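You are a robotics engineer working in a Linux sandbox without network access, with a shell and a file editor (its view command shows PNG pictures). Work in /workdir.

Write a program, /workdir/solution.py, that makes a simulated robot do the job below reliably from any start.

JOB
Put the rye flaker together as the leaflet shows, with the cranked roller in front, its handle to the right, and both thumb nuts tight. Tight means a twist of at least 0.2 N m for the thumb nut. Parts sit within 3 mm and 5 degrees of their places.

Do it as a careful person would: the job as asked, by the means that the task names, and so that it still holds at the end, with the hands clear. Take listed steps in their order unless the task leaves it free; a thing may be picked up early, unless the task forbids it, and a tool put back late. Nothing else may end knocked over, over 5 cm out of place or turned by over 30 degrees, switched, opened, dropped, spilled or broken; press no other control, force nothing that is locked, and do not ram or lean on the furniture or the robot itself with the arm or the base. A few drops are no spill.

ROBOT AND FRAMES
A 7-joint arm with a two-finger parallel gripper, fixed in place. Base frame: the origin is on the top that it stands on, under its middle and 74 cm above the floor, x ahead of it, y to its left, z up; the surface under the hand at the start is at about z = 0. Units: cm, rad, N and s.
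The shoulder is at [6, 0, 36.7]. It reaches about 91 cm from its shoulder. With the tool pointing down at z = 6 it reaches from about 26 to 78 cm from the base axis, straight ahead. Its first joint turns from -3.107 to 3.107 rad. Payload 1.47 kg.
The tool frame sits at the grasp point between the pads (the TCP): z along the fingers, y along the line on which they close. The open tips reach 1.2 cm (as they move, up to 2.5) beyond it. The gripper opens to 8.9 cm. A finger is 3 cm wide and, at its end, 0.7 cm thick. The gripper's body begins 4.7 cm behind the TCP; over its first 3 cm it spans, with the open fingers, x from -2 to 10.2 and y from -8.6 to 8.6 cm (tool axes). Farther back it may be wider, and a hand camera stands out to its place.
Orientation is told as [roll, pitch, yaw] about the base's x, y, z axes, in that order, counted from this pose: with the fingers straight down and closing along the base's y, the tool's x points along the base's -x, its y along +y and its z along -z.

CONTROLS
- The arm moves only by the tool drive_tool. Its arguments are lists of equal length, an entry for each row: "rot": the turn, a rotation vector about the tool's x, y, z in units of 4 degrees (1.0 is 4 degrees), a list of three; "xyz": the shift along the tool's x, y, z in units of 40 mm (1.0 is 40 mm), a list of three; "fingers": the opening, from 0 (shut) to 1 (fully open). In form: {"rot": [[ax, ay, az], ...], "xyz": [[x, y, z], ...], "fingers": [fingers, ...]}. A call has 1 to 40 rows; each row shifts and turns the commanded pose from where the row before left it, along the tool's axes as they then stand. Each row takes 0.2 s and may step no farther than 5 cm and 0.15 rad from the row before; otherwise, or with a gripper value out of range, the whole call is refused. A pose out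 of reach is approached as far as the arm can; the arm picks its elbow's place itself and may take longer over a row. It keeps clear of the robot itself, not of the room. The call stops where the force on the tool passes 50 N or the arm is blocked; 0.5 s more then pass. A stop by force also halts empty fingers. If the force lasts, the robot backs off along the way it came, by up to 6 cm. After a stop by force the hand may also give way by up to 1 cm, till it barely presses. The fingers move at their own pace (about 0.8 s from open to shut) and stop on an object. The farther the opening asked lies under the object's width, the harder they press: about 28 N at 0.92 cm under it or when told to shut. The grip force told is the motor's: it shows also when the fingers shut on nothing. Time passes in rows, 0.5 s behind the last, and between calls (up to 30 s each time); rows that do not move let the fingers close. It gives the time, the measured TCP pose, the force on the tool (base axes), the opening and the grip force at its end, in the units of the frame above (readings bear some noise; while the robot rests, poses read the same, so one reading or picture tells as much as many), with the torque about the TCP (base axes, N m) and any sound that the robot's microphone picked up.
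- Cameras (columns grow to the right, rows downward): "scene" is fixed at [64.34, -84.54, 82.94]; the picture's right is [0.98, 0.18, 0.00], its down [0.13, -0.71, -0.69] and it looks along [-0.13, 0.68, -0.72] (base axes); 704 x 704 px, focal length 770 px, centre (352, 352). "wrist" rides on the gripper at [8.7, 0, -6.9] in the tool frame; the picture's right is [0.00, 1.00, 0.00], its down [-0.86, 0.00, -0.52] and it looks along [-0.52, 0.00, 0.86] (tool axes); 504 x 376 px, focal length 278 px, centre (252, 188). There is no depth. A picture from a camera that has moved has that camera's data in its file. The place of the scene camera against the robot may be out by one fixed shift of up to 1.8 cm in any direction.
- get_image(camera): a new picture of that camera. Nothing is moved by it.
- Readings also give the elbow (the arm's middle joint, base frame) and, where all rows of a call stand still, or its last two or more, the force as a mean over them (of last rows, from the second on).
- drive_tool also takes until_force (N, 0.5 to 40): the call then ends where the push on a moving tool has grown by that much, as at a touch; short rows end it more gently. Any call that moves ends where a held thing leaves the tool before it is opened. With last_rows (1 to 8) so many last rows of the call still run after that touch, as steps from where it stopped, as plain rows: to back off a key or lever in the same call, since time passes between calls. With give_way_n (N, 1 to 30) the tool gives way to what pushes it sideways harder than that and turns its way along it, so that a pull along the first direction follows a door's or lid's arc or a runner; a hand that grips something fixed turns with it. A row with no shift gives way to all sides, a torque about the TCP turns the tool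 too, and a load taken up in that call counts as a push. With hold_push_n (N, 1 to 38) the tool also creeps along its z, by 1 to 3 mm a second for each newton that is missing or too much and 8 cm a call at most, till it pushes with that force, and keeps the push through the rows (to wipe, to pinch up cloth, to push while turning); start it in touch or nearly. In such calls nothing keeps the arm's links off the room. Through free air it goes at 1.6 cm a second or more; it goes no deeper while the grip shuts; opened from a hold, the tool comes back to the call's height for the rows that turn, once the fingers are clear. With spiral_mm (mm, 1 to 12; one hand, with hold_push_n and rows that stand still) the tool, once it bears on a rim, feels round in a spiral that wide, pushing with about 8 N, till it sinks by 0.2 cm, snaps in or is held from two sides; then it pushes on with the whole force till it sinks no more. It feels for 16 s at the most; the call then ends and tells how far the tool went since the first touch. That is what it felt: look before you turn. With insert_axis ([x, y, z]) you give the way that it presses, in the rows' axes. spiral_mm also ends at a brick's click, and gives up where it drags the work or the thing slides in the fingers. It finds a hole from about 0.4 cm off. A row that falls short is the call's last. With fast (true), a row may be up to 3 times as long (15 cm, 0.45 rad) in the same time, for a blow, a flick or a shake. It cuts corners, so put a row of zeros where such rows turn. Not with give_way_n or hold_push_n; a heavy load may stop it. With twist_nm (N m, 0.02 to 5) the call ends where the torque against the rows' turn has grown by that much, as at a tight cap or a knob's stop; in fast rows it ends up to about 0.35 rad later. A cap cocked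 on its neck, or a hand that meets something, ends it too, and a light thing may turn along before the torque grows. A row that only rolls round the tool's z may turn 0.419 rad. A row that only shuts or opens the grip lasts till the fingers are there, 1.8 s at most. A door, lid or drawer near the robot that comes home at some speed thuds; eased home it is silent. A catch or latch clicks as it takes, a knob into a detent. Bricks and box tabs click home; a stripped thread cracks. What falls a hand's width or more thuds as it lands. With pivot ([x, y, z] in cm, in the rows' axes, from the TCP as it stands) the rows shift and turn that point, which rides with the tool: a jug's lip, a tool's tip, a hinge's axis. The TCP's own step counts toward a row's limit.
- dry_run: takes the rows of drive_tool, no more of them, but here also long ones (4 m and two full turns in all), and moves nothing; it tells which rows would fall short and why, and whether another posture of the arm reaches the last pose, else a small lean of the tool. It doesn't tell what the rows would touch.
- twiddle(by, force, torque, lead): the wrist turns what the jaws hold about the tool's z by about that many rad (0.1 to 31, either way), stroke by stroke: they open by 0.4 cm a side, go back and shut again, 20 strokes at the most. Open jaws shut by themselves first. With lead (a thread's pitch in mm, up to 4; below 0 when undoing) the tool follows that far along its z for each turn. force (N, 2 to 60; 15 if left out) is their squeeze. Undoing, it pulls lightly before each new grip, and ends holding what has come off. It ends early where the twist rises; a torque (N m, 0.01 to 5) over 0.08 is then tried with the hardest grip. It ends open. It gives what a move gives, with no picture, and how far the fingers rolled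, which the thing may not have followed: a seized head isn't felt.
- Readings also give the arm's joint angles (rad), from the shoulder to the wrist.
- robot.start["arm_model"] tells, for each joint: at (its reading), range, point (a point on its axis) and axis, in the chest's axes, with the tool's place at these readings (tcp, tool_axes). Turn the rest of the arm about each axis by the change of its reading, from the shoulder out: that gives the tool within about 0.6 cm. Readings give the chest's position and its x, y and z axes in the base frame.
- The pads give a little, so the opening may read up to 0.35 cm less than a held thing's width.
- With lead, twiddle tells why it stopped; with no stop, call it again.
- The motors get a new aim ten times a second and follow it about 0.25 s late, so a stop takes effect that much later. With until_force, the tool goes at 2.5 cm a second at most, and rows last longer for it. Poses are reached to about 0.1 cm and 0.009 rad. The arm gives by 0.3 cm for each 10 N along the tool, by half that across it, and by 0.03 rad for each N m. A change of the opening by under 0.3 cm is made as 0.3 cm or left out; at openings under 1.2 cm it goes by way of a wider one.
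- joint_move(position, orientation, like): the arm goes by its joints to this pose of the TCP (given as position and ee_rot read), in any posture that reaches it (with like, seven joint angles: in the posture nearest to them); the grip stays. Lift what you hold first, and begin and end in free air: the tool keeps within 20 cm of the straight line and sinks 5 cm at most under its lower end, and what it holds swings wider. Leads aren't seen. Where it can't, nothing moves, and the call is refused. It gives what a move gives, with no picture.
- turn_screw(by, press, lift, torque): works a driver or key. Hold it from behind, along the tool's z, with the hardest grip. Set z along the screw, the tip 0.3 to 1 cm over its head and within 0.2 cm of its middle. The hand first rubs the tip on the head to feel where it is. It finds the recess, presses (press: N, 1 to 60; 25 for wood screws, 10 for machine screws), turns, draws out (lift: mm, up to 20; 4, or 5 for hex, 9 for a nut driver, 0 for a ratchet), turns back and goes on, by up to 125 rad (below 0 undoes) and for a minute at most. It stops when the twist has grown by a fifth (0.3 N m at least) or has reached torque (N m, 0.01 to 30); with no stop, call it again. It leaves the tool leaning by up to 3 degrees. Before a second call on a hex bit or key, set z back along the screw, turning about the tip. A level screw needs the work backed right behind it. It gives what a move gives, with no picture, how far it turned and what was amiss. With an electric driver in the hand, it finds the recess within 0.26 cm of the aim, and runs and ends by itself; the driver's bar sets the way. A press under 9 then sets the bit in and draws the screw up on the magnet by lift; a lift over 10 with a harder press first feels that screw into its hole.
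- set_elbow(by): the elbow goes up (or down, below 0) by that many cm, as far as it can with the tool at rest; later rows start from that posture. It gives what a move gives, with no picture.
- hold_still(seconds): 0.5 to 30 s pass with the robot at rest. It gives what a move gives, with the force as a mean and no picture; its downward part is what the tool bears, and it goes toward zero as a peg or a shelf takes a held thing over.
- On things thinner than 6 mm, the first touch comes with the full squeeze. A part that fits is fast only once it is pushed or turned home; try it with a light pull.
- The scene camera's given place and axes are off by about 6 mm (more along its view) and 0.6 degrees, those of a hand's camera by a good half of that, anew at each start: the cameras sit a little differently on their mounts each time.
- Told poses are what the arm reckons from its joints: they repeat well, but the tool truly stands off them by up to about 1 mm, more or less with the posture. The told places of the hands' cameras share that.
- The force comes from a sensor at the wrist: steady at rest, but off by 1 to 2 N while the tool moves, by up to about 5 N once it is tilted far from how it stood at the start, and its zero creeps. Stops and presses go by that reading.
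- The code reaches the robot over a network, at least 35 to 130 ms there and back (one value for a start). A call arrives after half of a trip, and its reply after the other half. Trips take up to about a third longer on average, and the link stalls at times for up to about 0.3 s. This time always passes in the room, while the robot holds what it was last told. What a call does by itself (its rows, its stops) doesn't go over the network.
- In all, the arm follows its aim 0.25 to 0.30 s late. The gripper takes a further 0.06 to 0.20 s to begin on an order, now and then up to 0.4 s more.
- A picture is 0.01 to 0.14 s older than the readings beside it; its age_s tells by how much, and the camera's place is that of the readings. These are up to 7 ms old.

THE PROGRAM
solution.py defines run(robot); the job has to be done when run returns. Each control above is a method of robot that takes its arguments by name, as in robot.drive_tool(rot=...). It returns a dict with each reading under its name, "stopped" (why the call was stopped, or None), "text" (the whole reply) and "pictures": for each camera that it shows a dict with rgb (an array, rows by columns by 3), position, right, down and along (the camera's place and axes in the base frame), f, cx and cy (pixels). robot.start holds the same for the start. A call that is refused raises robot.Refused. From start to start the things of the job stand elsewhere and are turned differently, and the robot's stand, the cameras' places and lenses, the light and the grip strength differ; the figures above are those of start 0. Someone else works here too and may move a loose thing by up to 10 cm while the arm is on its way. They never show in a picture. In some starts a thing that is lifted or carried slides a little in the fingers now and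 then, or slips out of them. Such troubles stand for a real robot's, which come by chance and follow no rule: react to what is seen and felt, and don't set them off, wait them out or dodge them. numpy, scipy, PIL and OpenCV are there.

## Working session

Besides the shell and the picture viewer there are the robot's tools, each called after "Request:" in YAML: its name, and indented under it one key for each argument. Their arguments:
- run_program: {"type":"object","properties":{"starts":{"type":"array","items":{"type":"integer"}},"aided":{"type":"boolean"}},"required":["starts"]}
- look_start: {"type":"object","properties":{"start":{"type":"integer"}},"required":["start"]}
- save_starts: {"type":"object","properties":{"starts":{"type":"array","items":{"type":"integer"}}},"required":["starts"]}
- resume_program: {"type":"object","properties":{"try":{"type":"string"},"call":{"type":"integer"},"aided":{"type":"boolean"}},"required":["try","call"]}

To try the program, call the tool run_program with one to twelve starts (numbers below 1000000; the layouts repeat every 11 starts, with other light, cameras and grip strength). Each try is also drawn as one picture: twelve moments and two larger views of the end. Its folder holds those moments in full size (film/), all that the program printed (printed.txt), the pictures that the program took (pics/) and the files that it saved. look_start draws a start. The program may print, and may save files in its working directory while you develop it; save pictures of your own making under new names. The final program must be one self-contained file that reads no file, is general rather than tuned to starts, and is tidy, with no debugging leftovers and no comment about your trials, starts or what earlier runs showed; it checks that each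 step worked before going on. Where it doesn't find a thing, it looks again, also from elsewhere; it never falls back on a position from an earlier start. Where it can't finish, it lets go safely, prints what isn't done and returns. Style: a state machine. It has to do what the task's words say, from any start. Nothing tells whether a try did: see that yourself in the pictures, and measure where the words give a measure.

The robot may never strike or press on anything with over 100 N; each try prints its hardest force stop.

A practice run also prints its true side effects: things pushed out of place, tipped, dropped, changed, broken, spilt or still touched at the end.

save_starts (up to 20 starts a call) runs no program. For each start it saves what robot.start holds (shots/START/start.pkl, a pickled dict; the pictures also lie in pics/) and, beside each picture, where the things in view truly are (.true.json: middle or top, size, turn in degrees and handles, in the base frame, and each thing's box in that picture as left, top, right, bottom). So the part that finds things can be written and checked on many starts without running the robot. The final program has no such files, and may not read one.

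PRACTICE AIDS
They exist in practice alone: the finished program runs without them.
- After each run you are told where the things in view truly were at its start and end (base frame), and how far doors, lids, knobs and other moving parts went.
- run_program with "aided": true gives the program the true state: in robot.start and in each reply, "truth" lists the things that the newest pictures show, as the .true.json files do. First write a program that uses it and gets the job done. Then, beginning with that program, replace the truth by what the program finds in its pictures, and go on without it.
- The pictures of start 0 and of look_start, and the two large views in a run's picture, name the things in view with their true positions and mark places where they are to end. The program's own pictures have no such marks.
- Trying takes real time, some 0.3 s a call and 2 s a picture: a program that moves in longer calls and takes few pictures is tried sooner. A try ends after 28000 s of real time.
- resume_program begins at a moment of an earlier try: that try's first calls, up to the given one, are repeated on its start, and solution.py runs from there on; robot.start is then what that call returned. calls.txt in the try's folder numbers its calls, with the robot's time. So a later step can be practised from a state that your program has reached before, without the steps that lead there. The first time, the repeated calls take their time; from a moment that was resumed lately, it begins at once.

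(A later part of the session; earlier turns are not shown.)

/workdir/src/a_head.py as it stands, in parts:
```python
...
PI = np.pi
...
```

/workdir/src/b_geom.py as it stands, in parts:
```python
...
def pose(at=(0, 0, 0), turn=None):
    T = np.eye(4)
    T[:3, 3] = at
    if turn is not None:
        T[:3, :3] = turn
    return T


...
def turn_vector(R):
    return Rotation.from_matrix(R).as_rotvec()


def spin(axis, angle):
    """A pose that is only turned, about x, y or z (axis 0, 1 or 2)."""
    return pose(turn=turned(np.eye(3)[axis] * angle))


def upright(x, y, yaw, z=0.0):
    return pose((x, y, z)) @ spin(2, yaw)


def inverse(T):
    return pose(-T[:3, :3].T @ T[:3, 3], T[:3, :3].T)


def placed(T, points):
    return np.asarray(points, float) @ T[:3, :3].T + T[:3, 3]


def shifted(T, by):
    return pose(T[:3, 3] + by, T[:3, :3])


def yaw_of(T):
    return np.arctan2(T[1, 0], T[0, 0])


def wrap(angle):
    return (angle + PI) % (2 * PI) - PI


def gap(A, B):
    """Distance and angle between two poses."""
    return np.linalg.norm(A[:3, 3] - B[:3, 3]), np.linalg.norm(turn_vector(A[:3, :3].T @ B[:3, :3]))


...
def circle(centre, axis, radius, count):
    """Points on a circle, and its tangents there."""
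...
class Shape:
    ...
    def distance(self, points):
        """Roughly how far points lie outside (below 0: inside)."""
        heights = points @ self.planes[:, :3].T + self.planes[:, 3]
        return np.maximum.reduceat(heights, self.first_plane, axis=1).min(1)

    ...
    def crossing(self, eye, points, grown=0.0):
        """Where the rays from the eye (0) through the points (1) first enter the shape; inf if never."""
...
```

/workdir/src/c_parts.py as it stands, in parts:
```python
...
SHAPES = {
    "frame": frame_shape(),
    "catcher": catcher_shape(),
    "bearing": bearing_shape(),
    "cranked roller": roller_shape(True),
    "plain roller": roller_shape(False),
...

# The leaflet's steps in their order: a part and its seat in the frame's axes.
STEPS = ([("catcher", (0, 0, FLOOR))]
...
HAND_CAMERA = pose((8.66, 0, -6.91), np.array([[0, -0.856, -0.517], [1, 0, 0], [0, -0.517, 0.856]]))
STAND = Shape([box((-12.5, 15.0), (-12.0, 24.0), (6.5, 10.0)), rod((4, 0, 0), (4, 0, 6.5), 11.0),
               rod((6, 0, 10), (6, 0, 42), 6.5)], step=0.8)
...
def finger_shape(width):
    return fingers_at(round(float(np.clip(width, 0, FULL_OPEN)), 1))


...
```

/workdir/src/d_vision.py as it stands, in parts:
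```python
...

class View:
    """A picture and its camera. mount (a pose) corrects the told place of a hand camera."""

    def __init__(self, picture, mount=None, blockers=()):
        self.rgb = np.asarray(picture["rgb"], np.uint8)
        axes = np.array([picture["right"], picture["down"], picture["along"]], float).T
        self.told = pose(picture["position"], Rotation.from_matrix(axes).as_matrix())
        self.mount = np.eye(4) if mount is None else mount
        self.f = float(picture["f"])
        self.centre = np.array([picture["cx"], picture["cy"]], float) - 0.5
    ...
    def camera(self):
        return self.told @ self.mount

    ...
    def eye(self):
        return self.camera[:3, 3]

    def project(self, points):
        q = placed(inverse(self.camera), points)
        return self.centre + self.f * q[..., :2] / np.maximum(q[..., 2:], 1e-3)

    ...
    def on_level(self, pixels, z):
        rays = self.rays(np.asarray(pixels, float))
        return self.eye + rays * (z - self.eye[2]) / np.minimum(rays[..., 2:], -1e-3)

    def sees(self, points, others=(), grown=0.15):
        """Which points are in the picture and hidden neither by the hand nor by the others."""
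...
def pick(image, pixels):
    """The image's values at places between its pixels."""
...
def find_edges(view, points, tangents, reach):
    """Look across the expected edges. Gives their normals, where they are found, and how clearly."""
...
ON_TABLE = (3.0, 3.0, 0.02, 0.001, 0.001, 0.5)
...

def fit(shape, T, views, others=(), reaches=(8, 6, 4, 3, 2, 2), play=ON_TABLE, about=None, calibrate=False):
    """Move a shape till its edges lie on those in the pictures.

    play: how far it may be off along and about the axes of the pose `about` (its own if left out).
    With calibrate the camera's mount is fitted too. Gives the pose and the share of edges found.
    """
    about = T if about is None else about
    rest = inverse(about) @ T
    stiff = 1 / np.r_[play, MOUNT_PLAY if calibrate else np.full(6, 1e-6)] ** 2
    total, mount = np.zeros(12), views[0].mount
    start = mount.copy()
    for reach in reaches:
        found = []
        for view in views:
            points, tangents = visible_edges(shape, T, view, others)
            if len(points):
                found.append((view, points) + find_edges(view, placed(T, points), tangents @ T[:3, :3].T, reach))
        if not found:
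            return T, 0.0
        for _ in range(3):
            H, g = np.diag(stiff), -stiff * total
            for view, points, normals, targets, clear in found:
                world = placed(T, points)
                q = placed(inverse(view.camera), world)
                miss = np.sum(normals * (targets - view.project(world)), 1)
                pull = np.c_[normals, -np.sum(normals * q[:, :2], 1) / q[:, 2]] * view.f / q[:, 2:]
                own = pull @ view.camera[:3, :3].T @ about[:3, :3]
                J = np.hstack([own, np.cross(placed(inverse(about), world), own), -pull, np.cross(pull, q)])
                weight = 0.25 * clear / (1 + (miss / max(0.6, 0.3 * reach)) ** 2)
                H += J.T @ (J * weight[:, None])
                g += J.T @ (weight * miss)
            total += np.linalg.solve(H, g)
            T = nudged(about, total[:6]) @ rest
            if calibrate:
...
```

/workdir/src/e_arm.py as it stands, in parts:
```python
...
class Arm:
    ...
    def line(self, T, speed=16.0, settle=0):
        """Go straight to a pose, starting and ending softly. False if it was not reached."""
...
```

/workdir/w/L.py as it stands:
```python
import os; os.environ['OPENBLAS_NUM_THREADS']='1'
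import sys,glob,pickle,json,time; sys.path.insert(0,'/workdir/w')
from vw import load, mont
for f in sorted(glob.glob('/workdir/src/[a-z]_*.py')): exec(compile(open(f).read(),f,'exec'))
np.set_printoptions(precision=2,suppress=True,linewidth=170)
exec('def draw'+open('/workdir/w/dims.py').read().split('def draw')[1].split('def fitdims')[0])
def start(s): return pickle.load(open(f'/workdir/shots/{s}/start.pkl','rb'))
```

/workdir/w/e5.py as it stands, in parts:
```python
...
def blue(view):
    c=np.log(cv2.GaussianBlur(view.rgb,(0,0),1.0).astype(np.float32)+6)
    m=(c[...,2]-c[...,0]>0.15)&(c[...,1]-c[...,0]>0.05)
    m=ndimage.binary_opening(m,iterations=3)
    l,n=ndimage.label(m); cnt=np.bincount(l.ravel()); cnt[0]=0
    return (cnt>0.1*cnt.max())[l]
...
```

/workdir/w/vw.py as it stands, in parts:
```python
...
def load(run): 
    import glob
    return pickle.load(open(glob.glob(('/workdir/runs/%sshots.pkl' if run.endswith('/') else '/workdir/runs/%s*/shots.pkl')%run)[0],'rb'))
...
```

View /workdir/w/a.png

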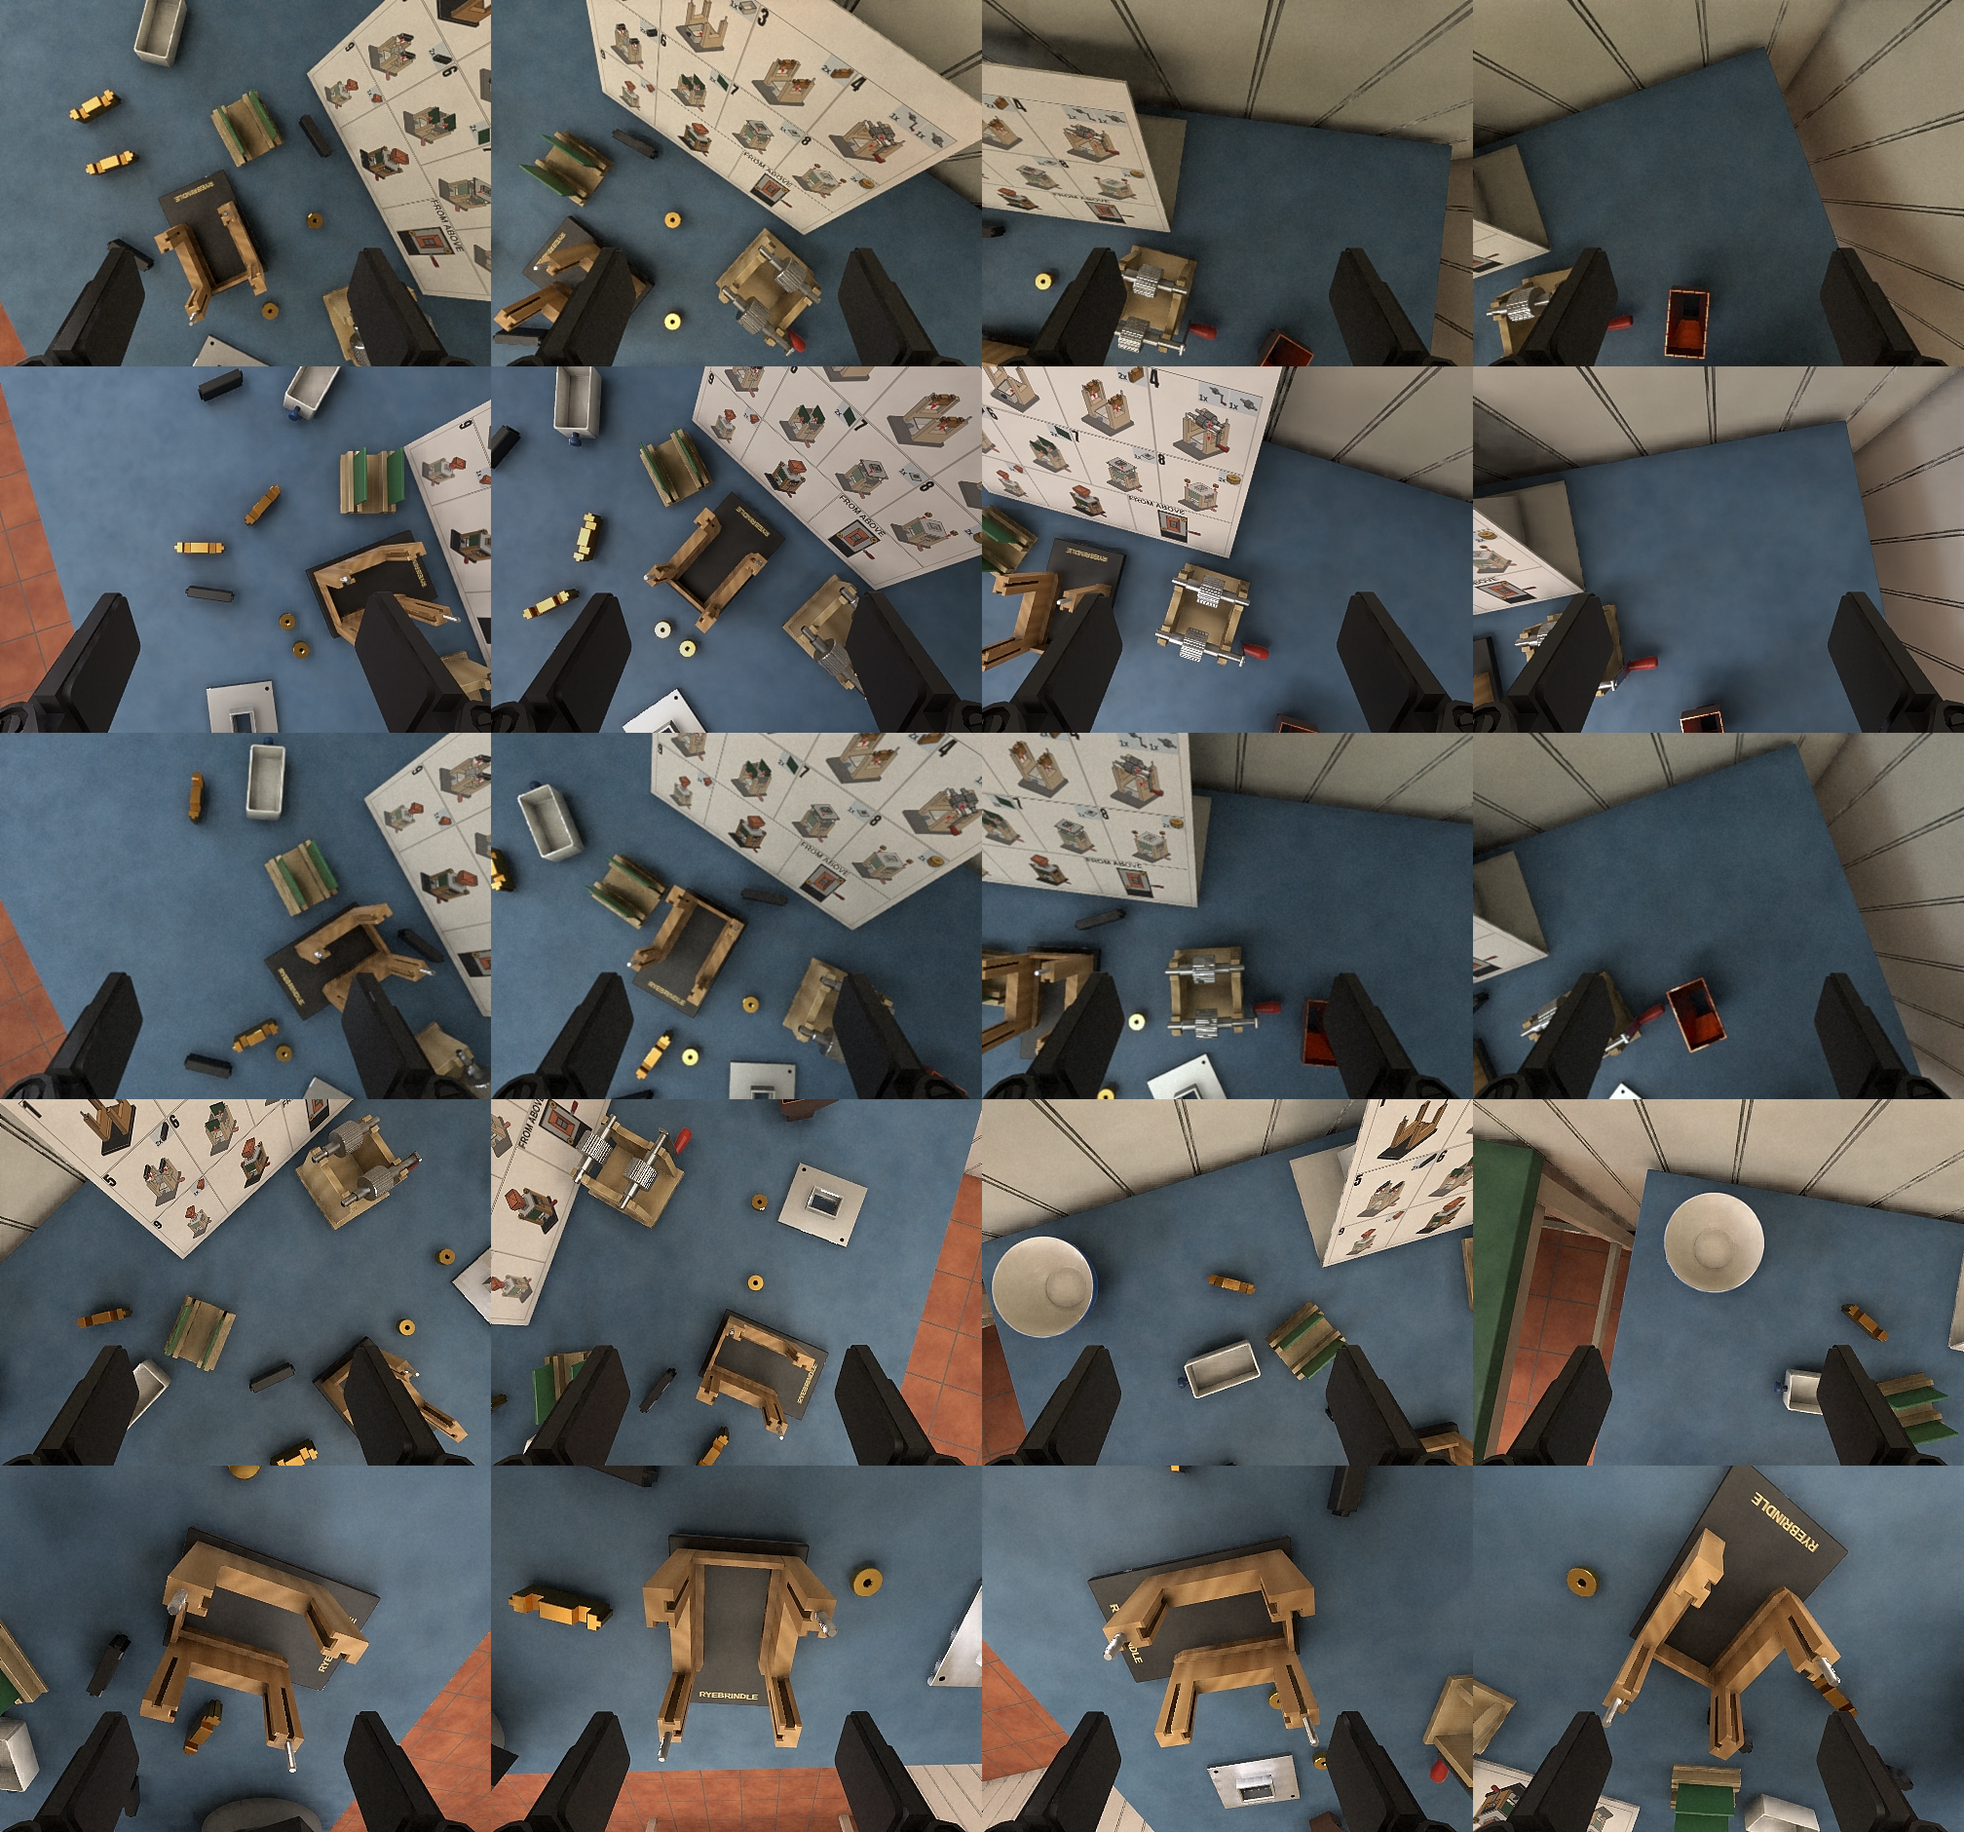

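```bash
cd /workdir && cat >> w/L.py <<'E'
KIND={'flaker frame':'frame','enamel catcher':'catcher','bronze bearing':'bearing','black keeper':'keeper','green panel':'panel','cranked roller':'cranked roller','plain roller':'plain roller','top plate':'plate','copper hopper':'hopper','thumb nut':'nut','panel holder':'holder','roller rest':'rest','leaflet':'leaflet'}
def true_pose(t):
    k=KIND.get(t['name']); 
    if k is None: return None,None
    c=np.array(t['centre'],float); T=upright(c[0],c[1],np.radians(t['yaw']),t['foot_top_z'][0])
    if k=='frame': T=T@pose((0,2.25,0))
    if k=='catcher': T=T@pose((0,1,0))
    if k=='leaflet': T=T@pose((0,-9.65,0))
    if 'roller' in k: T[:3,3]=t['handles'][0]
    return k,T
def truths(shots):
    d={}
    for p in shots:
        for t in p['truth'] or []: d[(t['name'],tuple(np.round(np.array(t['centre'])/2)))]=t
    return [true_pose(t) for t in d.values() if t['name'] in KIND]
E
cat > w/t6.py <<'E'
exec(open('/workdir/w/L.py').read())
exec(open('/workdir/w/e5.py').read())
S={}
for s in range(11):
    sh=load('007_start%d/'%s); tr=truths(sh)
    mount=np.eye(4); cal=[View(p,mount,[(finger_shape(p['width']),p['tool'])]) for p in sh if p['tag']=='cal']
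    F=[T for k,T in tr if k=='frame'][0]
    F2,sc=fit(SHAPES['frame'],F,cal,reaches=(12,9,6,4,3,2,2),calibrate=True)
    print(s,len(tr),F2[:3,3]-F[:3,3],np.degrees(wrap(yaw_of(F2)-yaw_of(F))).round(1),round(sc,2),mount[:3,3],np.degrees(turn_vector(mount[:3,:3])))
    pickle.dump(mount,open('runs/007_start%d/mount.pkl'%s,'wb'))
    for p in sh:
        if p['cam']!='wrist': continue
        v=View(p,mount,[(finger_shape(p['width']),p['tool'])]); m=blue(v)
        c=np.log(cv2.GaussianBlur(v.rgb.astype(np.float32),(0,0),0.7)+8); c-=np.median(c[m],0)
        f=np.stack([c[...,0]-c[...,2],c[...,1]-(c[...,0]+c[...,2])/2,c.mean(2)],-1)
        S.setdefault('table',[]).append(f[m][::200])
        for k,T in tr:
            shape=SHAPES[k]; rng=np.random.default_rng(0); P=rng.uniform(shape.low,shape.high,(300,3)); 
            if k=='frame': P=P[(P[:,2]>3)]
            P=P[shape.distance(P)<-0.08]
            if not len(P): continue
            W=placed(T,P); W=W[v.sees(W,[(SHAPES[k2],T2) for k2,T2 in tr if T2 is not T])]
            if len(W): S.setdefault(k,[]).append(pick(f,v.project(W)))
for k,a in S.items():
    a=np.vstack(a); print('%-15s'%k,len(a),*[np.percentile(a[:,i],[3,15,50,85,97]) for i in range(3)])
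E
python3 w/t6.py
```

```text
0 17 [ 0. -0.  0.] 0.3 0.86 [ 0.08 -0.03 -0.05] [ 0.09 -0.22 -0.14]
1 17 [ 0.06 -0.03  0.  ] -0.3 0.84 [-0.02 -0.49  0.06] [-0.16 -0.03 -0.03]
2 17 [-0.06  0.03 -0.  ] -0.3 0.89 [-0.03  0.03 -0.08] [-0.06 -0.2  -0.03]
3 17 [ 0.07  0.05 -0.  ] 0.2 0.89 [-0.02  0.2  -0.32] [0.08 0.14 0.07]
4 17 [0.08 0.1  0.  ] -0.1 0.88 [-0.08  0.47  0.68] [-0.12 -0.01  0.03]
5 17 [-0.05  0.08  0.  ] -0.6 0.8 [-0.17  0.21  0.45] [0.33 0.37 0.26]
6 17 [ 0.01 -0.07 -0.  ] 0.2 0.83 [ 0.17 -0.25 -0.14] [-0.16 -0.03 -0.05]
7 17 [-0.04 -0.06  0.  ] -0.3 0.89 [ 0.45 -0.28  0.39] [ 0.18 -0.27 -0.24]
8 17 [-0.09 -0.01  0.  ] -0.6 0.82 [-0.09 -0.27  0.19] [-0.07 -0.25 -0.14]
9 17 [-0.04 -0.09  0.  ] 0.4 0.91 [ 0.13 -0.37  0.21] [0.2  0.15 0.09]
10 17 [-0.05  0.06 -0.  ] -0.4 0.88 [0.24 0.26 0.09] [-0.11 -0.04 -0.07]
table           40623 [-0.05 -0.02  0.01  0.04  0.07] [-0.02 -0.01 -0.    0.01  0.02] [-0.48 -0.22 -0.    0.14  0.25]
keeper          17800 [nan nan nan nan nan] [nan nan nan nan nan] [nan nan nan nan nan]
bearing         18397 [nan nan nan nan nan] [nan nan nan nan nan] [nan nan nan nan nan]
panel           14038 [nan nan nan nan nan] [nan nan nan nan nan] [nan nan nan nan nan]
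leaflet         4267 [0.41 0.45 0.47 0.6  0.84] [-0.05 -0.03 -0.02 -0.    0.04] [-0.34  0.11  0.58  0.88  0.98]
holder          3276 [nan nan nan nan nan] [nan nan nan nan nan] [nan nan nan nan nan]
frame           2181 [nan nan nan nan nan] [nan nan nan nan nan] [nan nan nan nan nan]
rest            2303 [0.7  0.76 0.82 0.9  1.01] [0.02 0.03 0.04 0.06 0.08] [-0.52 -0.27  0.08  0.33  0.55]
cranked roller  615 [0.32 0.39 0.49 0.67 1.57] [-0.45 -0.04 -0.02  0.    0.03] [-0.67 -0.37  0.05  0.45  0.91]
plain roller    2429 [0.31 0.37 0.47 0.54 0.65] [-0.05 -0.03 -0.02 -0.    0.01] [-0.57 -0.3   0.07  0.51  0.9 ]
plate           2827 [0.27 0.34 0.42 0.49 0.55] [-0.04 -0.03 -0.02 -0.01 -0.  ] [-0.46  0.01  0.33  0.82  1.12]
nut             15080 [nan nan nan nan nan] [nan nan nan nan nan] [nan nan nan nan nan]
catcher         334 [nan nan nan nan nan] [nan nan nan nan nan] [nan nan nan nan nan]
hopper          1289 [0.11 0.39 0.97 1.84 2.44] [-0.56 -0.35 -0.17 -0.07  0.  ] [-1.96 -1.5  -1.04 -0.52 -0.18]
numpy/_core/fromnumeric.py:3860: RuntimeWarning: Mean of empty slice.
  return _methods._mean(a, axis=axis, dtype=dtype,
numpy/_core/_methods.py:136: RuntimeWarning: invalid value encountered in divide
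  ret = um.true_divide(
```

```bash
cd /workdir && python3 - <<'E'
s=open('w/t6.py').read()
s=s.replace("; m=blue(v)\n","\n").replace("; c-=np.median(c[m],0)","; u=c[...,0]-c[...,2]; m=u<np.percentile(u,5)+0.1; c-=np.median(c[m],0)")
s=s.replace("    print(s,len(tr)","    0 and print(s,len(tr)").replace("        if p['cam']!='wrist': continue\n","        if p['tag']=='scene0': continue\n").replace("v=View(p,mount,[(finger_shape(p['width']),p['tool'])])\n","v=View(p,mount,[(finger_shape(p['width']),p['tool'])]) if p['cam']=='wrist' else View(p)\n")
s=s.replace("        for k,T in tr:\n","        if p['cam']!='wrist': S.setdefault('stable',[]).append(f[m][::200]); continue\n        for k,T in tr:\n")
s+='''
ims=[]
cols=[(255,0,0),(0,0,0),(0,160,255),(0,200,0),(200,200,200),(120,180,200),(0,100,200),(255,0,255),(255,255,0),(0,0,255),(0,255,255),(100,100,100),(255,128,128),(50,50,150),(150,0,150)]
im=np.full((700,1600,3),255,np.uint8)
for i,(k,a) in enumerate(S.items()):
    a=np.vstack(a); a=a[np.random.permutation(len(a))[:700]]
    for u,g,v in a:
        cv2.circle(im,(int(60+u*300),int(300-g*600)),1,cols[i],-1); cv2.circle(im,(int(860+u*300),int(280-v*200)),1,cols[i],-1)
    cv2.putText(im,k,(650,20+18*i),0,.6,cols[i],2)
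for u in (0,.5,1,1.5,2):
    for o in (60,860): cv2.line(im,(int(o+u*300),0),(int(o+u*300),700),(180,180,180),1)
for v in (-1.5,-1,-.5,0,.5,1): cv2.line(im,(800,int(280-v*200)),(1600,int(280-v*200)),(180,180,180),1)
for g in (-.4,-.2,0,.2,.4): cv2.line(im,(0,int(300-g*600)),(640,int(300-g*600)),(180,180,180),1)
cv2.imwrite('w/a.png',im)
'''
open('w/t6.py','w').write(s)
E
python3 w/t6.py
```

```text
table           56084 [-0.04 -0.02  0.01  0.04  0.06] [-0.02 -0.01 -0.    0.01  0.02] [-0.47 -0.22  0.    0.14  0.25]
keeper          17800 [0.12 0.22 0.38 0.45 0.49] [-0.06 -0.04 -0.02 -0.01  0.02] [-1.68 -1.4  -0.81 -0.33 -0.1 ]
bearing         18397 [0.6  0.89 1.18 1.56 1.88] [0.01 0.09 0.16 0.21 0.26] [-1.23 -1.02 -0.52  0.27  0.67]
panel           14038 [0.21 0.3  0.44 0.62 0.74] [0.13 0.2  0.28 0.37 0.4 ] [-0.9  -0.69 -0.38 -0.12  0.09]
leaflet         4267 [0.41 0.45 0.47 0.57 0.78] [-0.05 -0.03 -0.02 -0.01  0.02] [-0.35  0.11  0.57  0.84  0.95]
holder          3276 [0.65 0.74 0.83 0.95 1.06] [0.02 0.04 0.05 0.1  0.14] [-0.94 -0.68 -0.1   0.27  0.47]
frame           2181 [0.85 0.93 1.02 1.15 1.28] [0.   0.03 0.04 0.06 0.08] [-0.67 -0.37  0.02  0.29  0.41]
rest            2303 [0.7  0.76 0.82 0.89 1.  ] [0.02 0.03 0.04 0.06 0.08] [-0.53 -0.26  0.08  0.33  0.54]
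cranked roller  615 [0.32 0.39 0.49 0.66 1.57] [-0.45 -0.04 -0.02  0.    0.03] [-0.67 -0.37  0.05  0.45  0.91]
plain roller    2429 [0.31 0.37 0.47 0.52 0.65] [-0.05 -0.03 -0.02 -0.    0.01] [-0.56 -0.29  0.07  0.51  0.89]
plate           2827 [0.27 0.34 0.42 0.48 0.52] [-0.04 -0.03 -0.02 -0.01 -0.  ] [-0.46  0.01  0.33  0.81  1.12]
nut             15080 [0.4  0.81 1.25 1.43 1.6 ] [-0.    0.11  0.18  0.22  0.26] [-1.27 -0.6  -0.09  0.54  0.97]
catcher         334 [-0.14  0.34  0.43  0.51  0.55] [-0.06 -0.02 -0.01  0.01  0.01] [-0.6  -0.25  0.22  0.58  0.74]
hopper          1289 [0.11 0.39 0.97 1.84 2.44] [-0.56 -0.35 -0.17 -0.07  0.  ] [-1.96 -1.5  -1.04 -0.52 -0.18]
stable          11347 [-0.04 -0.02  0.    0.03  0.06] [-0.01 -0.01 -0.    0.01  0.02] [-0.44 -0.2  -0.    0.12  0.22]
```

View /workdir/w/a.png

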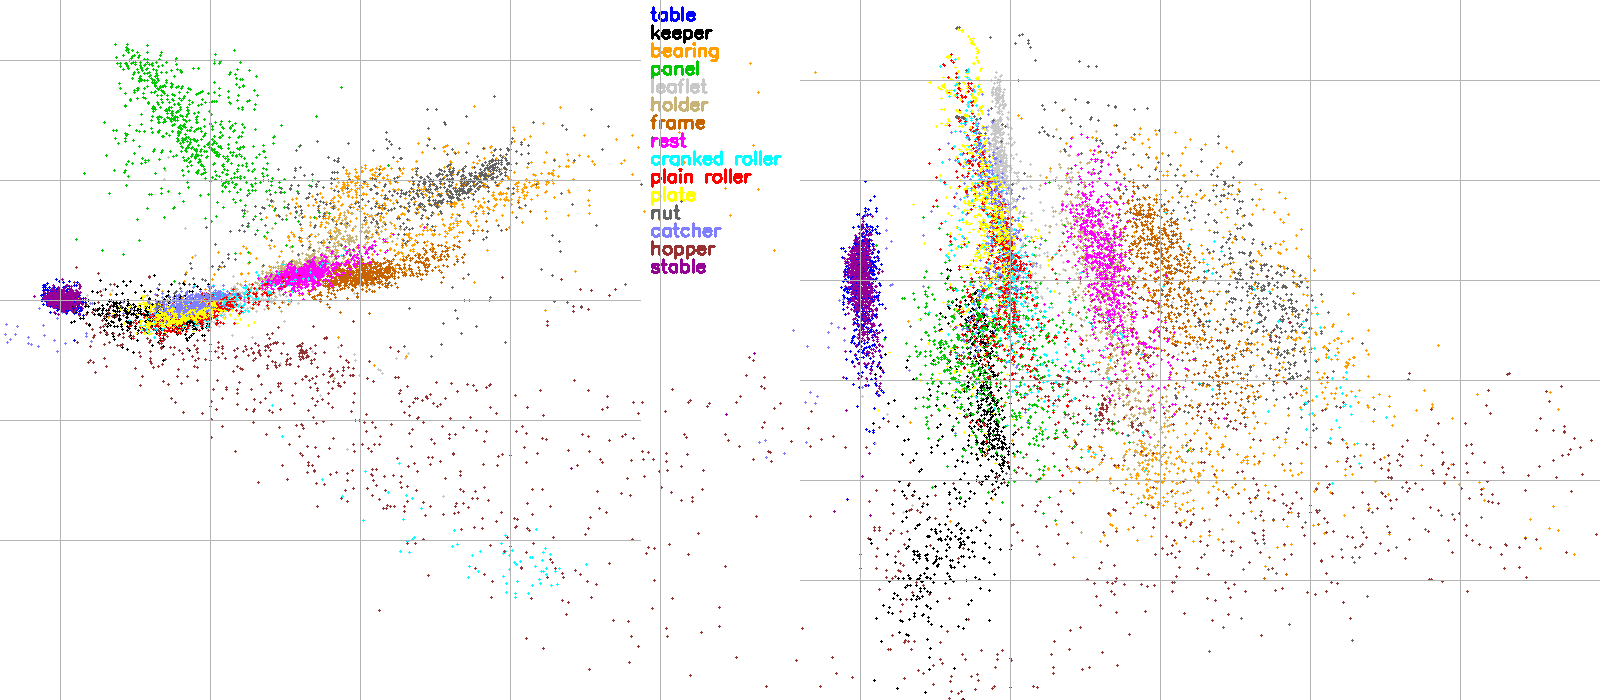

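```bash
cd /workdir && python3 - <<'E'
s=open('src/d_vision.py').read()
s=s.replace('''class View:
    """A picture''','''# Ranges of warmth, greenness and brightness, each against the table's.
PAINTS = {
    "table": ((-0.14, 0.12), (-0.05, 0.05), (-0.9, 0.6)),
    "black": ((0.1, 0.58), (-0.1, 0.05), (-9, -0.1)),
    "pale": ((0.22, 0.64), (-0.08, 0.04), (-0.5, 9)),
    "wood": ((0.65, 1.35), (-0.02, 0.11), (-1.0, 9)),
    "bronze": ((0.5, 9), (0.085, 0.4), (-9, 9)),
    "green": ((0.1, 0.75), (0.12, 9), (-9, 9)),
    "red": ((0.3, 9), (-9, -0.07), (-9, 9)),
}


class View:
    """A picture''')
s=s.replace('''    def project(self, points):''','''    @functools.cached_property
    def colours(self):
        logs = np.log(cv2.GaussianBlur(self.rgb.astype(np.float32), (0, 0), 0.7) + 8)
        colours = logs @ np.float32([[1, -1 / 2, 1 / 3], [0, 1, 1 / 3], [-1, -1 / 2, 1 / 3]])
        warmth = colours[..., 0]
        return colours - np.median(colours[warmth < np.percentile(warmth, 5) + 0.1], axis=0)

    def paint(self, name):
        low, high = np.array(PAINTS[name]).T
        return cv2.inRange(self.colours, low, high) > 0

    def table_points(self):
        """Places where the table's top shows."""
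        patches = ndimage.label(ndimage.binary_opening(self.paint("table"), iterations=3))[0]
        large = np.bincount(patches.ravel()) > 1500
        large[0] = False
        return self.on_level(np.argwhere(large[patches][::4, ::4])[:, ::-1] * 4, 0)[:, :2]

    def uncovered(self, others):
        """The pixels that show neither the hand nor the others."""
        mask = np.zeros(self.rgb.shape[:2], np.uint8)
        for shape, T in self.blockers + list(others):
            for solid in shape.solids:
                corners = placed(T, solid.corners)
                if np.any((corners - self.eye) @ self.camera[:3, 2] > 1):
                    outline = cv2.convexHull(np.clip(self.project(corners), -1e4, 1e4).astype(np.int32))
                    cv2.fillConvexPoly(mask, outline, 1)
        mask[[0, -1]] = mask[:, [0, -1]] = 1
        return cv2.dilate(mask, np.ones((5, 5))) == 0

    def project(self, points):''')
s=s.replace("def fit(shape, T, views, others=(), reaches=(8, 6, 4, 3, 2, 2), play=ON_TABLE, about=None, calibrate=False):","def fit(shape, T, views, others=(), slack=0.6, play=ON_TABLE, about=None, calibrate=False):")
s=s.replace('''    play: how far it may be off along and about the axes of the pose `about` (its own if left out).
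''','''    slack: how far from their places the edges are looked for at first.
    play: how far it may be off along and about the axes of the pose `about` (upright if left out).
''')
s=s.replace("    about = T if about is None else about\n","    about = pose(T[:3, 3]) if about is None else about\n")
s=s.replace("    for reach in reaches:\n        found = []","    for share in (1.0, 0.8, 0.55, 0.35, 0.2, 0.0):\n        found = []")
s=s.replace('''                found.append((view, points) + find_edges(view, placed(T, points), tangents @ T[:3, :3].T, reach))
''','''                world = placed(T, points)
                reach = max(2.0, share * slack * view.f / np.linalg.norm(world.mean(0) - view.eye))
                found.append((view, points, reach) + find_edges(view, world, tangents @ T[:3, :3].T, reach))
''')
s=s.replace("for view, points, normals, targets, clear in found:","for view, points, reach, normals, targets, clear in found:")
s+='''

class Search:
    """Looks for a kind of thing in some views: first by its colour and outline, then by its edges."""

    def __init__(self, kind, views, others=()):
        self.kind, self.shape, self.views, self.others = kind, SHAPES[kind], views, list(others)
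        self.layers = []
        for view in views:
            table = view.paint("table")
            own = 0.3 * ~table + 0.7 * view.paint(COLOURS[kind])
            layers = np.dstack([np.ones_like(own), own, table]) * view.uncovered(others)[..., None]
            self.layers.append(layers.astype(np.float32))
        self.rim = 0.5 + 0.1 * self.shape.radius
        points = np.random.default_rng(0).uniform(self.shape.low - self.rim, self.shape.high + self.rim, (6000, 3))
        outside = self.shape.distance(points) / self.rim
        self.inner, self.outer = points[outside < 0][:60], points[(outside > 0.4) & (outside < 1)][:200]

    def share(self, points_for, shifts, layer):
        """For each shift, the share of the points that show the thing's colour (layer 1) or the table (2)."""
        total = np.full((len(shifts), 3), (4.0, 0, 0))
        for view, layers in zip(self.views, self.layers):
            total += pick(layers, view.project(points_for(view) + shifts[:, None])).sum(1)
        return total[:, layer] / total[:, 0]

    def match(self, T, shifts=np.zeros((1, 3))):
        """How well the thing's colour lies inside its outline and the table's round it."""
        def around(view):
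            missed = np.isinf(self.shape.crossing(placed(inverse(T), view.eye), self.outer, 0.3 * self.rim))
            return placed(T, self.outer[missed])

        inside = self.share(lambda view: placed(T, self.inner), shifts, 1)
        return inside * (0.3 + 0.7 * self.share(around, shifts, 2))

    def seeds(self, cells, lie, count=4):
        """The places among the cells that have most of the thing's colour."""
        cloud = np.array([placed(spin(2, 2.4 * k) @ lie, p) for k, p in enumerate(self.inner[:24])])
        votes = self.share(lambda view: cloud, cells, 1)
        for _ in range(count):
            best = votes.argmax()
            if votes[best] > 0.3:
                yield cells[best]
            votes[np.linalg.norm(cells - cells[best], axis=1) < self.shape.radius] = 0

    def near(self, at, lie):
        """The best pose near a place, lying in this way, and its score."""
        steps = np.linspace(-1, 1, 11) * (0.5 + 0.45 * self.shape.radius)
        shifts = np.array([(x, y, 0) for x in steps for y in steps])
        period = 2 * PI / TURNS[self.kind]
        tried = []
        for yaw in np.arange(0, period, self.rim / self.shape.radius):
            T = upright(at[0], at[1], yaw) @ lie
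            scores = self.match(T, shifts)
            tried.append((scores.max(), yaw, shifted(T, shifts[scores.argmax()])))
        tried.sort(key=lambda t: -t[0])
        best, yaws = (tried[0][2], 0.0), []
        for score, yaw, T in tried:
            apart = all(abs(wrap((yaw - y) * 2 * PI / period)) * period / (2 * PI) > 0.6 for y in yaws)
            if score > max(0.25, 0.8 * tried[0][0]) and apart and len(yaws) < 4:
                yaws.append(yaw)
                best = max(best, self.settle(T, 0.8 * self.rim), key=lambda t: t[1])
        return best

    def settle(self, T, slack, play=ON_TABLE, about=None):
        """Fit the edges from this pose on; the score counts both edges and colour."""
        T, edges = fit(self.shape, T, self.views, self.others, slack, play, about)
        return T, np.sqrt(edges * self.match(T)[0])
'''
open('src/d_vision.py','w').write(s)
s=open('src/c_parts.py').read()
s=s.replace('''# The leaflet's steps''','''COLOURS = {"frame": "wood", "rest": "wood", "holder": "wood", "leaflet": "pale", "catcher": "pale",
           "bearing": "bronze", "cranked roller": "pale", "plain roller": "pale", "keeper": "black",
           "panel": "green", "plate": "pale", "nut": "bronze", "hopper": "red"}

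# In how many turns about its z a thing looks the same.
TURNS = dict.fromkeys(SHAPES, 2) | {"frame": 1, "leaflet": 1, "catcher": 1, "cranked roller": 1, "nut": 24}

# The leaflet's steps''')
open('src/c_parts.py','w').write(s)
E
cat > w/t7.py <<'E'
exec(open('/workdir/w/L.py').read())
for s in map(int,sys.argv[1:]):
    sh=load('007_start%d/'%s); tr=truths(sh)
    views=[View(p,None,[(finger_shape(p['width']),p['tool']),(STAND,np.eye(4))]) for p in sh if p['tag'].startswith('survey')]
    pts=np.vstack([v.table_points() for v in views+[View(sh[0])]]); E=ConvexHull(pts).equations
    g=np.mgrid[-40:100,-90:90].reshape(2,-1).T.astype(float); g=g[((g@E[:,:2].T+E[:,2]).max(1)<0)&(np.hypot(g[:,0]-6,g[:,1])<92)]
    cells=np.c_[g,np.zeros(len(g))]
    found=[]; out=[]
    from scipy.spatial import cKDTree
    for kind in ['leaflet','frame','rest','holder','plate','catcher','hopper','bearing','bearing','keeper','keeper','nut','nut']:
        t0=time.time(); S=Search(kind,views,found); lie=np.eye(4)
        if kind=='leaflet':
            d=cKDTree(pts).query(g)[0]*(np.hypot(g[:,0],g[:,1])>35); seeds=[cells[d.argmax()]]; lie=pose((0,-8,0))
        else: seeds=list(S.seeds(cells,lie))
        res=sorted([S.near(at,lie) for at in seeds],key=lambda t:-t[1])
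        def err(T):
            U=min([U for k,U in tr if k==kind],key=lambda U:gap(T,U)[0]); n=TURNS[kind]
            return gap(T,U)[0],np.degrees(abs(wrap((yaw_of(T)-yaw_of(U))*n))/n)*(kind!='nut')
        if res:
            T,sc=res[0]; e=err(T); wrong=max([c for U,c in res if err(U)[0]>2.5]+[0])
            out.append('%s %.2f/%.2f e%.1f,%d%s %.1fs'%(kind[:4],sc,wrong,*e,'!!' if e[0]>1.2 or e[1]>6 else '',time.time()-t0))
            if sc>0.45: found.append((SHAPES[kind],T))
        else: out.append(kind+' none')
        if kind=='frame':
            m=pickle.load(open('runs/007_start%d/mount.pkl'%s,'rb'))
            for v in views: v.mount=m
    print(s,len(views),' | '.join(out),flush=True)
E
python3 w/t7.py 0 1 2 3 4 > w/o1 & python3 w/t7.py 5 6 7 9 10 > w/o2; wait; cat w/o1 w/o2
```

```text
0 5 leaf 0.55/0.00 e1.2,3 0.7s | fram 0.80/0.50 e0.3,0 7.3s | rest 0.75/0.44 e0.2,0 3.1s | hold 0.70/0.36 e0.3,0 1.4s | plat 0.84/0.33 e0.4,0 2.2s | catc 0.51/0.51 e52.4,175!! 2.6s | hopp 0.53/0.53 e58.9,6!! 1.3s | bear 0.87/0.30 e0.2,0 1.9s | bear 0.75/0.30 e0.2,0 1.9s | keep 0.94/0.70 e0.2,0 1.5s | keep 0.70/0.70 e32.2,83!! 1.9s | nut 0.84/0.00 e0.4,0 0.4s | nut 0.81/0.00 e0.2,0 0.3s
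1 5 leaf 0.62/0.00 e0.2,0 0.7s | fram 0.62/0.43 e0.3,1 9.4s | rest 0.75/0.31 e0.1,0 2.2s | hold 0.67/0.00 e0.2,0 1.7s | plat 0.35/0.35 e60.6,13!! 2.6s | catc 0.84/0.37 e0.4,0 3.0s | hopp 0.78/0.43 e0.2,0 1.7s | bear 0.88/0.38 e0.3,0 1.7s | bear 0.85/0.38 e0.2,0 1.5s | keep 0.85/0.42 e0.3,0 1.3s | keep 0.84/0.42 e0.2,0 1.6s | nut 0.81/0.00 e0.1,0 0.7s | nut 0.81/0.00 e0.1,0 0.4s
2 4 leaf 0.70/0.00 e0.3,0 0.5s | fram 0.75/0.45 e0.2,0 7.5s | rest 0.75/0.36 e0.0,0 1.4s | hold 0.75/0.36 e0.1,0 1.9s | plat 0.40/0.40 e24.9,18!! 2.0s | catc 0.85/0.36 e0.1,0 1.9s | hopp 0.45/0.45 e76.6,69!! 1.2s | bear 0.87/0.36 e0.0,0 1.0s | bear 0.79/0.36 e0.1,0 0.8s | keep 0.92/0.42 e0.1,0 0.9s | keep 0.42/0.42 e80.0,81!! 1.1s | nut 0.87/0.00 e0.1,0 1.0s | nut 0.69/0.00 e0.1,0 0.4s
3 5 leaf 0.66/0.00 e0.4,0 0.7s | fram 0.68/0.47 e0.4,0 8.0s | rest 0.73/0.34 e0.2,0 2.8s | hold 0.54/0.00 e0.4,4 0.9s | plat 0.81/0.37 e0.7,89!! 1.8s | catc 0.81/0.45 e0.4,179!! 3.4s | hopp 0.68/0.43 e0.0,2 1.5s | bear 0.87/0.35 e0.3,0 1.6s | bear 0.73/0.35 e0.1,1 1.9s | keep 0.89/0.39 e0.0,0 1.2s | keep 0.86/0.40 e0.3,0 1.0s | nut 0.84/0.00 e0.3,0 0.6s | nut 0.82/0.24 e0.4,0 0.5s
4 4 leaf 0.62/0.00 e0.7,0 0.5s | fram 0.66/0.42 e0.5,0 7.2s | rest 0.75/0.33 e0.1,0 2.9s | hold 0.55/0.36 e0.2,4 2.2s | plat 0.83/0.43 e0.2,0 1.5s | catc 0.79/0.62 e0.1,179!! 2.1s | hopp 0.74/0.43 e0.1,1 1.2s | bear 0.85/0.43 e0.1,0 0.7s | bear 0.82/0.43 e0.1,0 0.6s | keep 0.88/0.42 e0.2,0 0.8s | keep 0.42/0.42 e65.1,22!! 0.8s | nut 0.81/0.00 e0.1,0 0.3s | nut 0.63/0.00 e0.1,0 0.2s
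5 5 leaf 0.77/0.00 e0.1,0 0.7s | fram 0.67/0.27 e0.2,0 7.7s | rest 0.68/0.32 e0.1,0 2.8s | hold 0.66/0.32 e0.1,0 1.9s | plat 0.84/0.34 e0.2,0 1.6s | catc 0.78/0.59 e0.2,0 2.2s | hopp 0.39/0.39 e95.1,9!! 1.5s | bear 0.81/0.44 e0.1,0 1.0s | bear 0.75/0.44 e0.1,0 0.9s | keep 0.83/0.46 e0.1,0 1.5s | keep 0.46/0.46 e34.7,10!! 1.5s | nut 0.76/0.00 e0.2,0 0.5s | nut 0.74/0.00 e0.1,0 0.4s
6 5 leaf 0.82/0.00 e0.0,0 0.8s | fram 0.72/0.42 e0.1,0 6.2s | rest 0.71/0.34 e0.1,0 3.4s | hold 0.72/0.48 e0.1,0 1.3s | plat 0.88/0.36 e0.2,0 2.3s | catc 0.80/0.33 e0.3,179!! 2.6s | hopp 0.71/0.45 e0.1,0 1.5s | bear 0.84/0.43 e0.1,0 1.4s | bear 0.74/0.40 e0.1,0 1.5s | keep 0.85/0.45 e0.1,0 1.1s | keep 0.48/0.48 e44.3,40!! 1.0s | nut 0.75/0.00 e0.1,0 0.4s | nut 0.61/0.00 e0.1,0 0.3s
7 4 leaf 0.45/0.45 e17.7,171!! 0.9s | fram 0.66/0.42 e0.4,0 6.3s | rest 0.68/0.37 e0.1,0 2.3s | hold 0.68/0.47 e0.3,0 1.2s | plat 0.77/0.41 e0.1,0 2.0s | catc 0.52/0.52 e37.5,11!! 3.0s | hopp 0.73/0.57 e0.0,0 1.3s | bear 0.74/0.39 e0.2,0 1.1s | bear 0.73/0.39 e0.1,0 1.2s | keep 0.85/0.46 e0.2,0 0.9s | keep 0.74/0.48 e0.2,1 1.0s | nut 0.82/0.00 e0.0,0 0.4s | nut 0.70/0.00 e0.1,0 0.3s
9 4 leaf 0.62/0.00 e0.6,0 0.5s | fram 0.77/0.51 e0.5,0 6.5s | rest 0.77/0.42 e0.2,0 2.1s | hold 0.70/0.31 e0.2,0 1.1s | plat 0.87/0.35 e0.2,0 1.8s | catc 0.84/0.30 e0.2,0 2.2s | hopp 0.30/0.30 e108.3,47!! 1.3s | bear 0.82/0.31 e0.2,0 1.3s | bear 0.80/0.41 e0.3,0 1.5s | keep 0.95/0.37 e0.1,0 1.1s | keep 0.50/0.50 e39.5,19!! 0.9s | nut 0.88/0.00 e0.2,0 0.3s | nut 0.85/0.00 e0.2,0 0.2s
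10 6 leaf 0.63/0.00 e0.4,0 0.9s | fram 0.69/0.56 e0.4,0 8.9s | rest 0.80/0.46 e0.1,0 2.8s | hold 0.68/0.31 e0.1,0 2.4s | plat 0.87/0.39 e0.1,0 2.1s | catc 0.77/0.39 e0.1,0 3.1s | hopp 0.79/0.44 e0.0,0 2.0s | bear 0.85/0.53 e0.0,0 2.8s | bear 0.79/0.53 e0.0,0 1.6s | keep 0.83/0.30 e0.1,0 1.6s | keep 0.35/0.35 e65.7,23!! 1.3s | nut 0.83/0.00 e0.1,0 0.6s | nut 0.73/0.00 e0.1,0 0.5s
```

```bash
cd /workdir && cat > w/t8.py <<'E'
exec(open('/workdir/w/L.py').read())
K=[]
for s in range(11):
    sh=load('007_start%d/'%s); tr=truths(sh); m=pickle.load(open('runs/007_start%d/mount.pkl'%s,'rb'))
    rel=[inverse(p['tool'])@View(p).told for p in sh if p['cam']=='wrist']
    d=[inverse(HAND_CAMERA)@r for r in rel]
    print(s,sh[1]['f'],np.mean([r[:3,3] for r in rel],0),np.std([r[:3,3] for r in rel],0),np.degrees(np.mean([turn_vector(r[:3,:3]) for r in d],0)),sh[1]['rgb'].shape)
    C=[T for k,T in tr if k=='catcher'][0]
    for p in sh:
        if p['cam']=='wrist':
            v=View(p,m,[(finger_shape(p['width']),p['tool'])]); P=placed(C,[(0,-7.0,2.4),(.3,-7.1,2.2),(-.3,-7.1,2.2)])
            if v.sees(P,[(SHAPES[k],T) for k,T in tr if k!='catcher']).all(): K.append(pick(v.colours,v.project(P)).mean(0))
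print(np.array(K).T)
E
python3 w/t8.py
```

```text
0 277.9 [ 8.65  0.02 -6.9 ] [0.04 0.04 0.03] [-0.02  0.02  0.04] (376, 504, 3)
1 277.9 [ 8.65  0.02 -6.92] [0.05 0.05 0.02] [-0.01 -0.04 -0.03] (376, 504, 3)
2 277.9 [ 8.64  0.01 -6.93] [0.04 0.03 0.02] [-0.01  0.02  0.05] (376, 504, 3)
3 277.9 [ 8.68 -0.   -6.91] [0.03 0.05 0.02] [ 0.02  0.07 -0.03] (376, 504, 3)
4 277.9 [ 8.68 -0.01 -6.9 ] [0.04 0.05 0.02] [-0.01  0.    0.01] (376, 504, 3)
5 277.9 [ 8.66  0.   -6.92] [0.04 0.02 0.02] [-0.01  0.02 -0.02] (376, 504, 3)
6 277.9 [ 8.68 -0.01 -6.91] [0.03 0.05 0.01] [ 0.02  0.01 -0.02] (376, 504, 3)
7 277.9 [ 8.67 -0.   -6.9 ] [0.06 0.04 0.03] [ 0.01 -0.01  0.05] (376, 504, 3)
8 277.9 [ 8.67  0.   -6.9 ] [0.05 0.04 0.02] [-0.01 -0.06  0.1 ] (376, 504, 3)
9 277.9 [ 8.64 -0.01 -6.92] [0.04 0.03 0.04] [ 0.05  0.03 -0.11] (376, 504, 3)
10 277.9 [ 8.65  0.02 -6.91] [0.04 0.03 0.02] [-0.03 -0.02  0.05] (376, 504, 3)
[[ 0.34  0.15 -0.11 -0.07 -0.05 -0.18 -0.06 -0.13 -0.24 -0.05 -0.1  -0.29 -0.28 -0.37 -0.21 -0.09 -0.13 -0.17 -0.15 -0.04  0.44 -0.1  -0.08  0.1   0.24  0.02 -0.1
  -0.13  0.38 -0.13]
 [-0.01 -0.05 -0.07 -0.07 -0.08 -0.07 -0.06 -0.07 -0.05 -0.08 -0.05 -0.04 -0.04 -0.02 -0.05 -0.07 -0.07 -0.06 -0.05 -0.09  0.   -0.07 -0.07 -0.07 -0.03 -0.07 -0.07
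  -0.07 -0.02 -0.05]
 [ 0.42 -0.67 -0.29 -0.23 -0.05 -0.47 -0.51 -0.67 -0.65 -0.23 -0.71 -0.79 -0.73 -0.84 -0.51 -0.4  -0.58 -0.58 -0.65 -0.59  0.52 -0.21 -0.27 -0.29  0.23 -0.14 -0.2
  -0.14  0.5  -0.65]]
```

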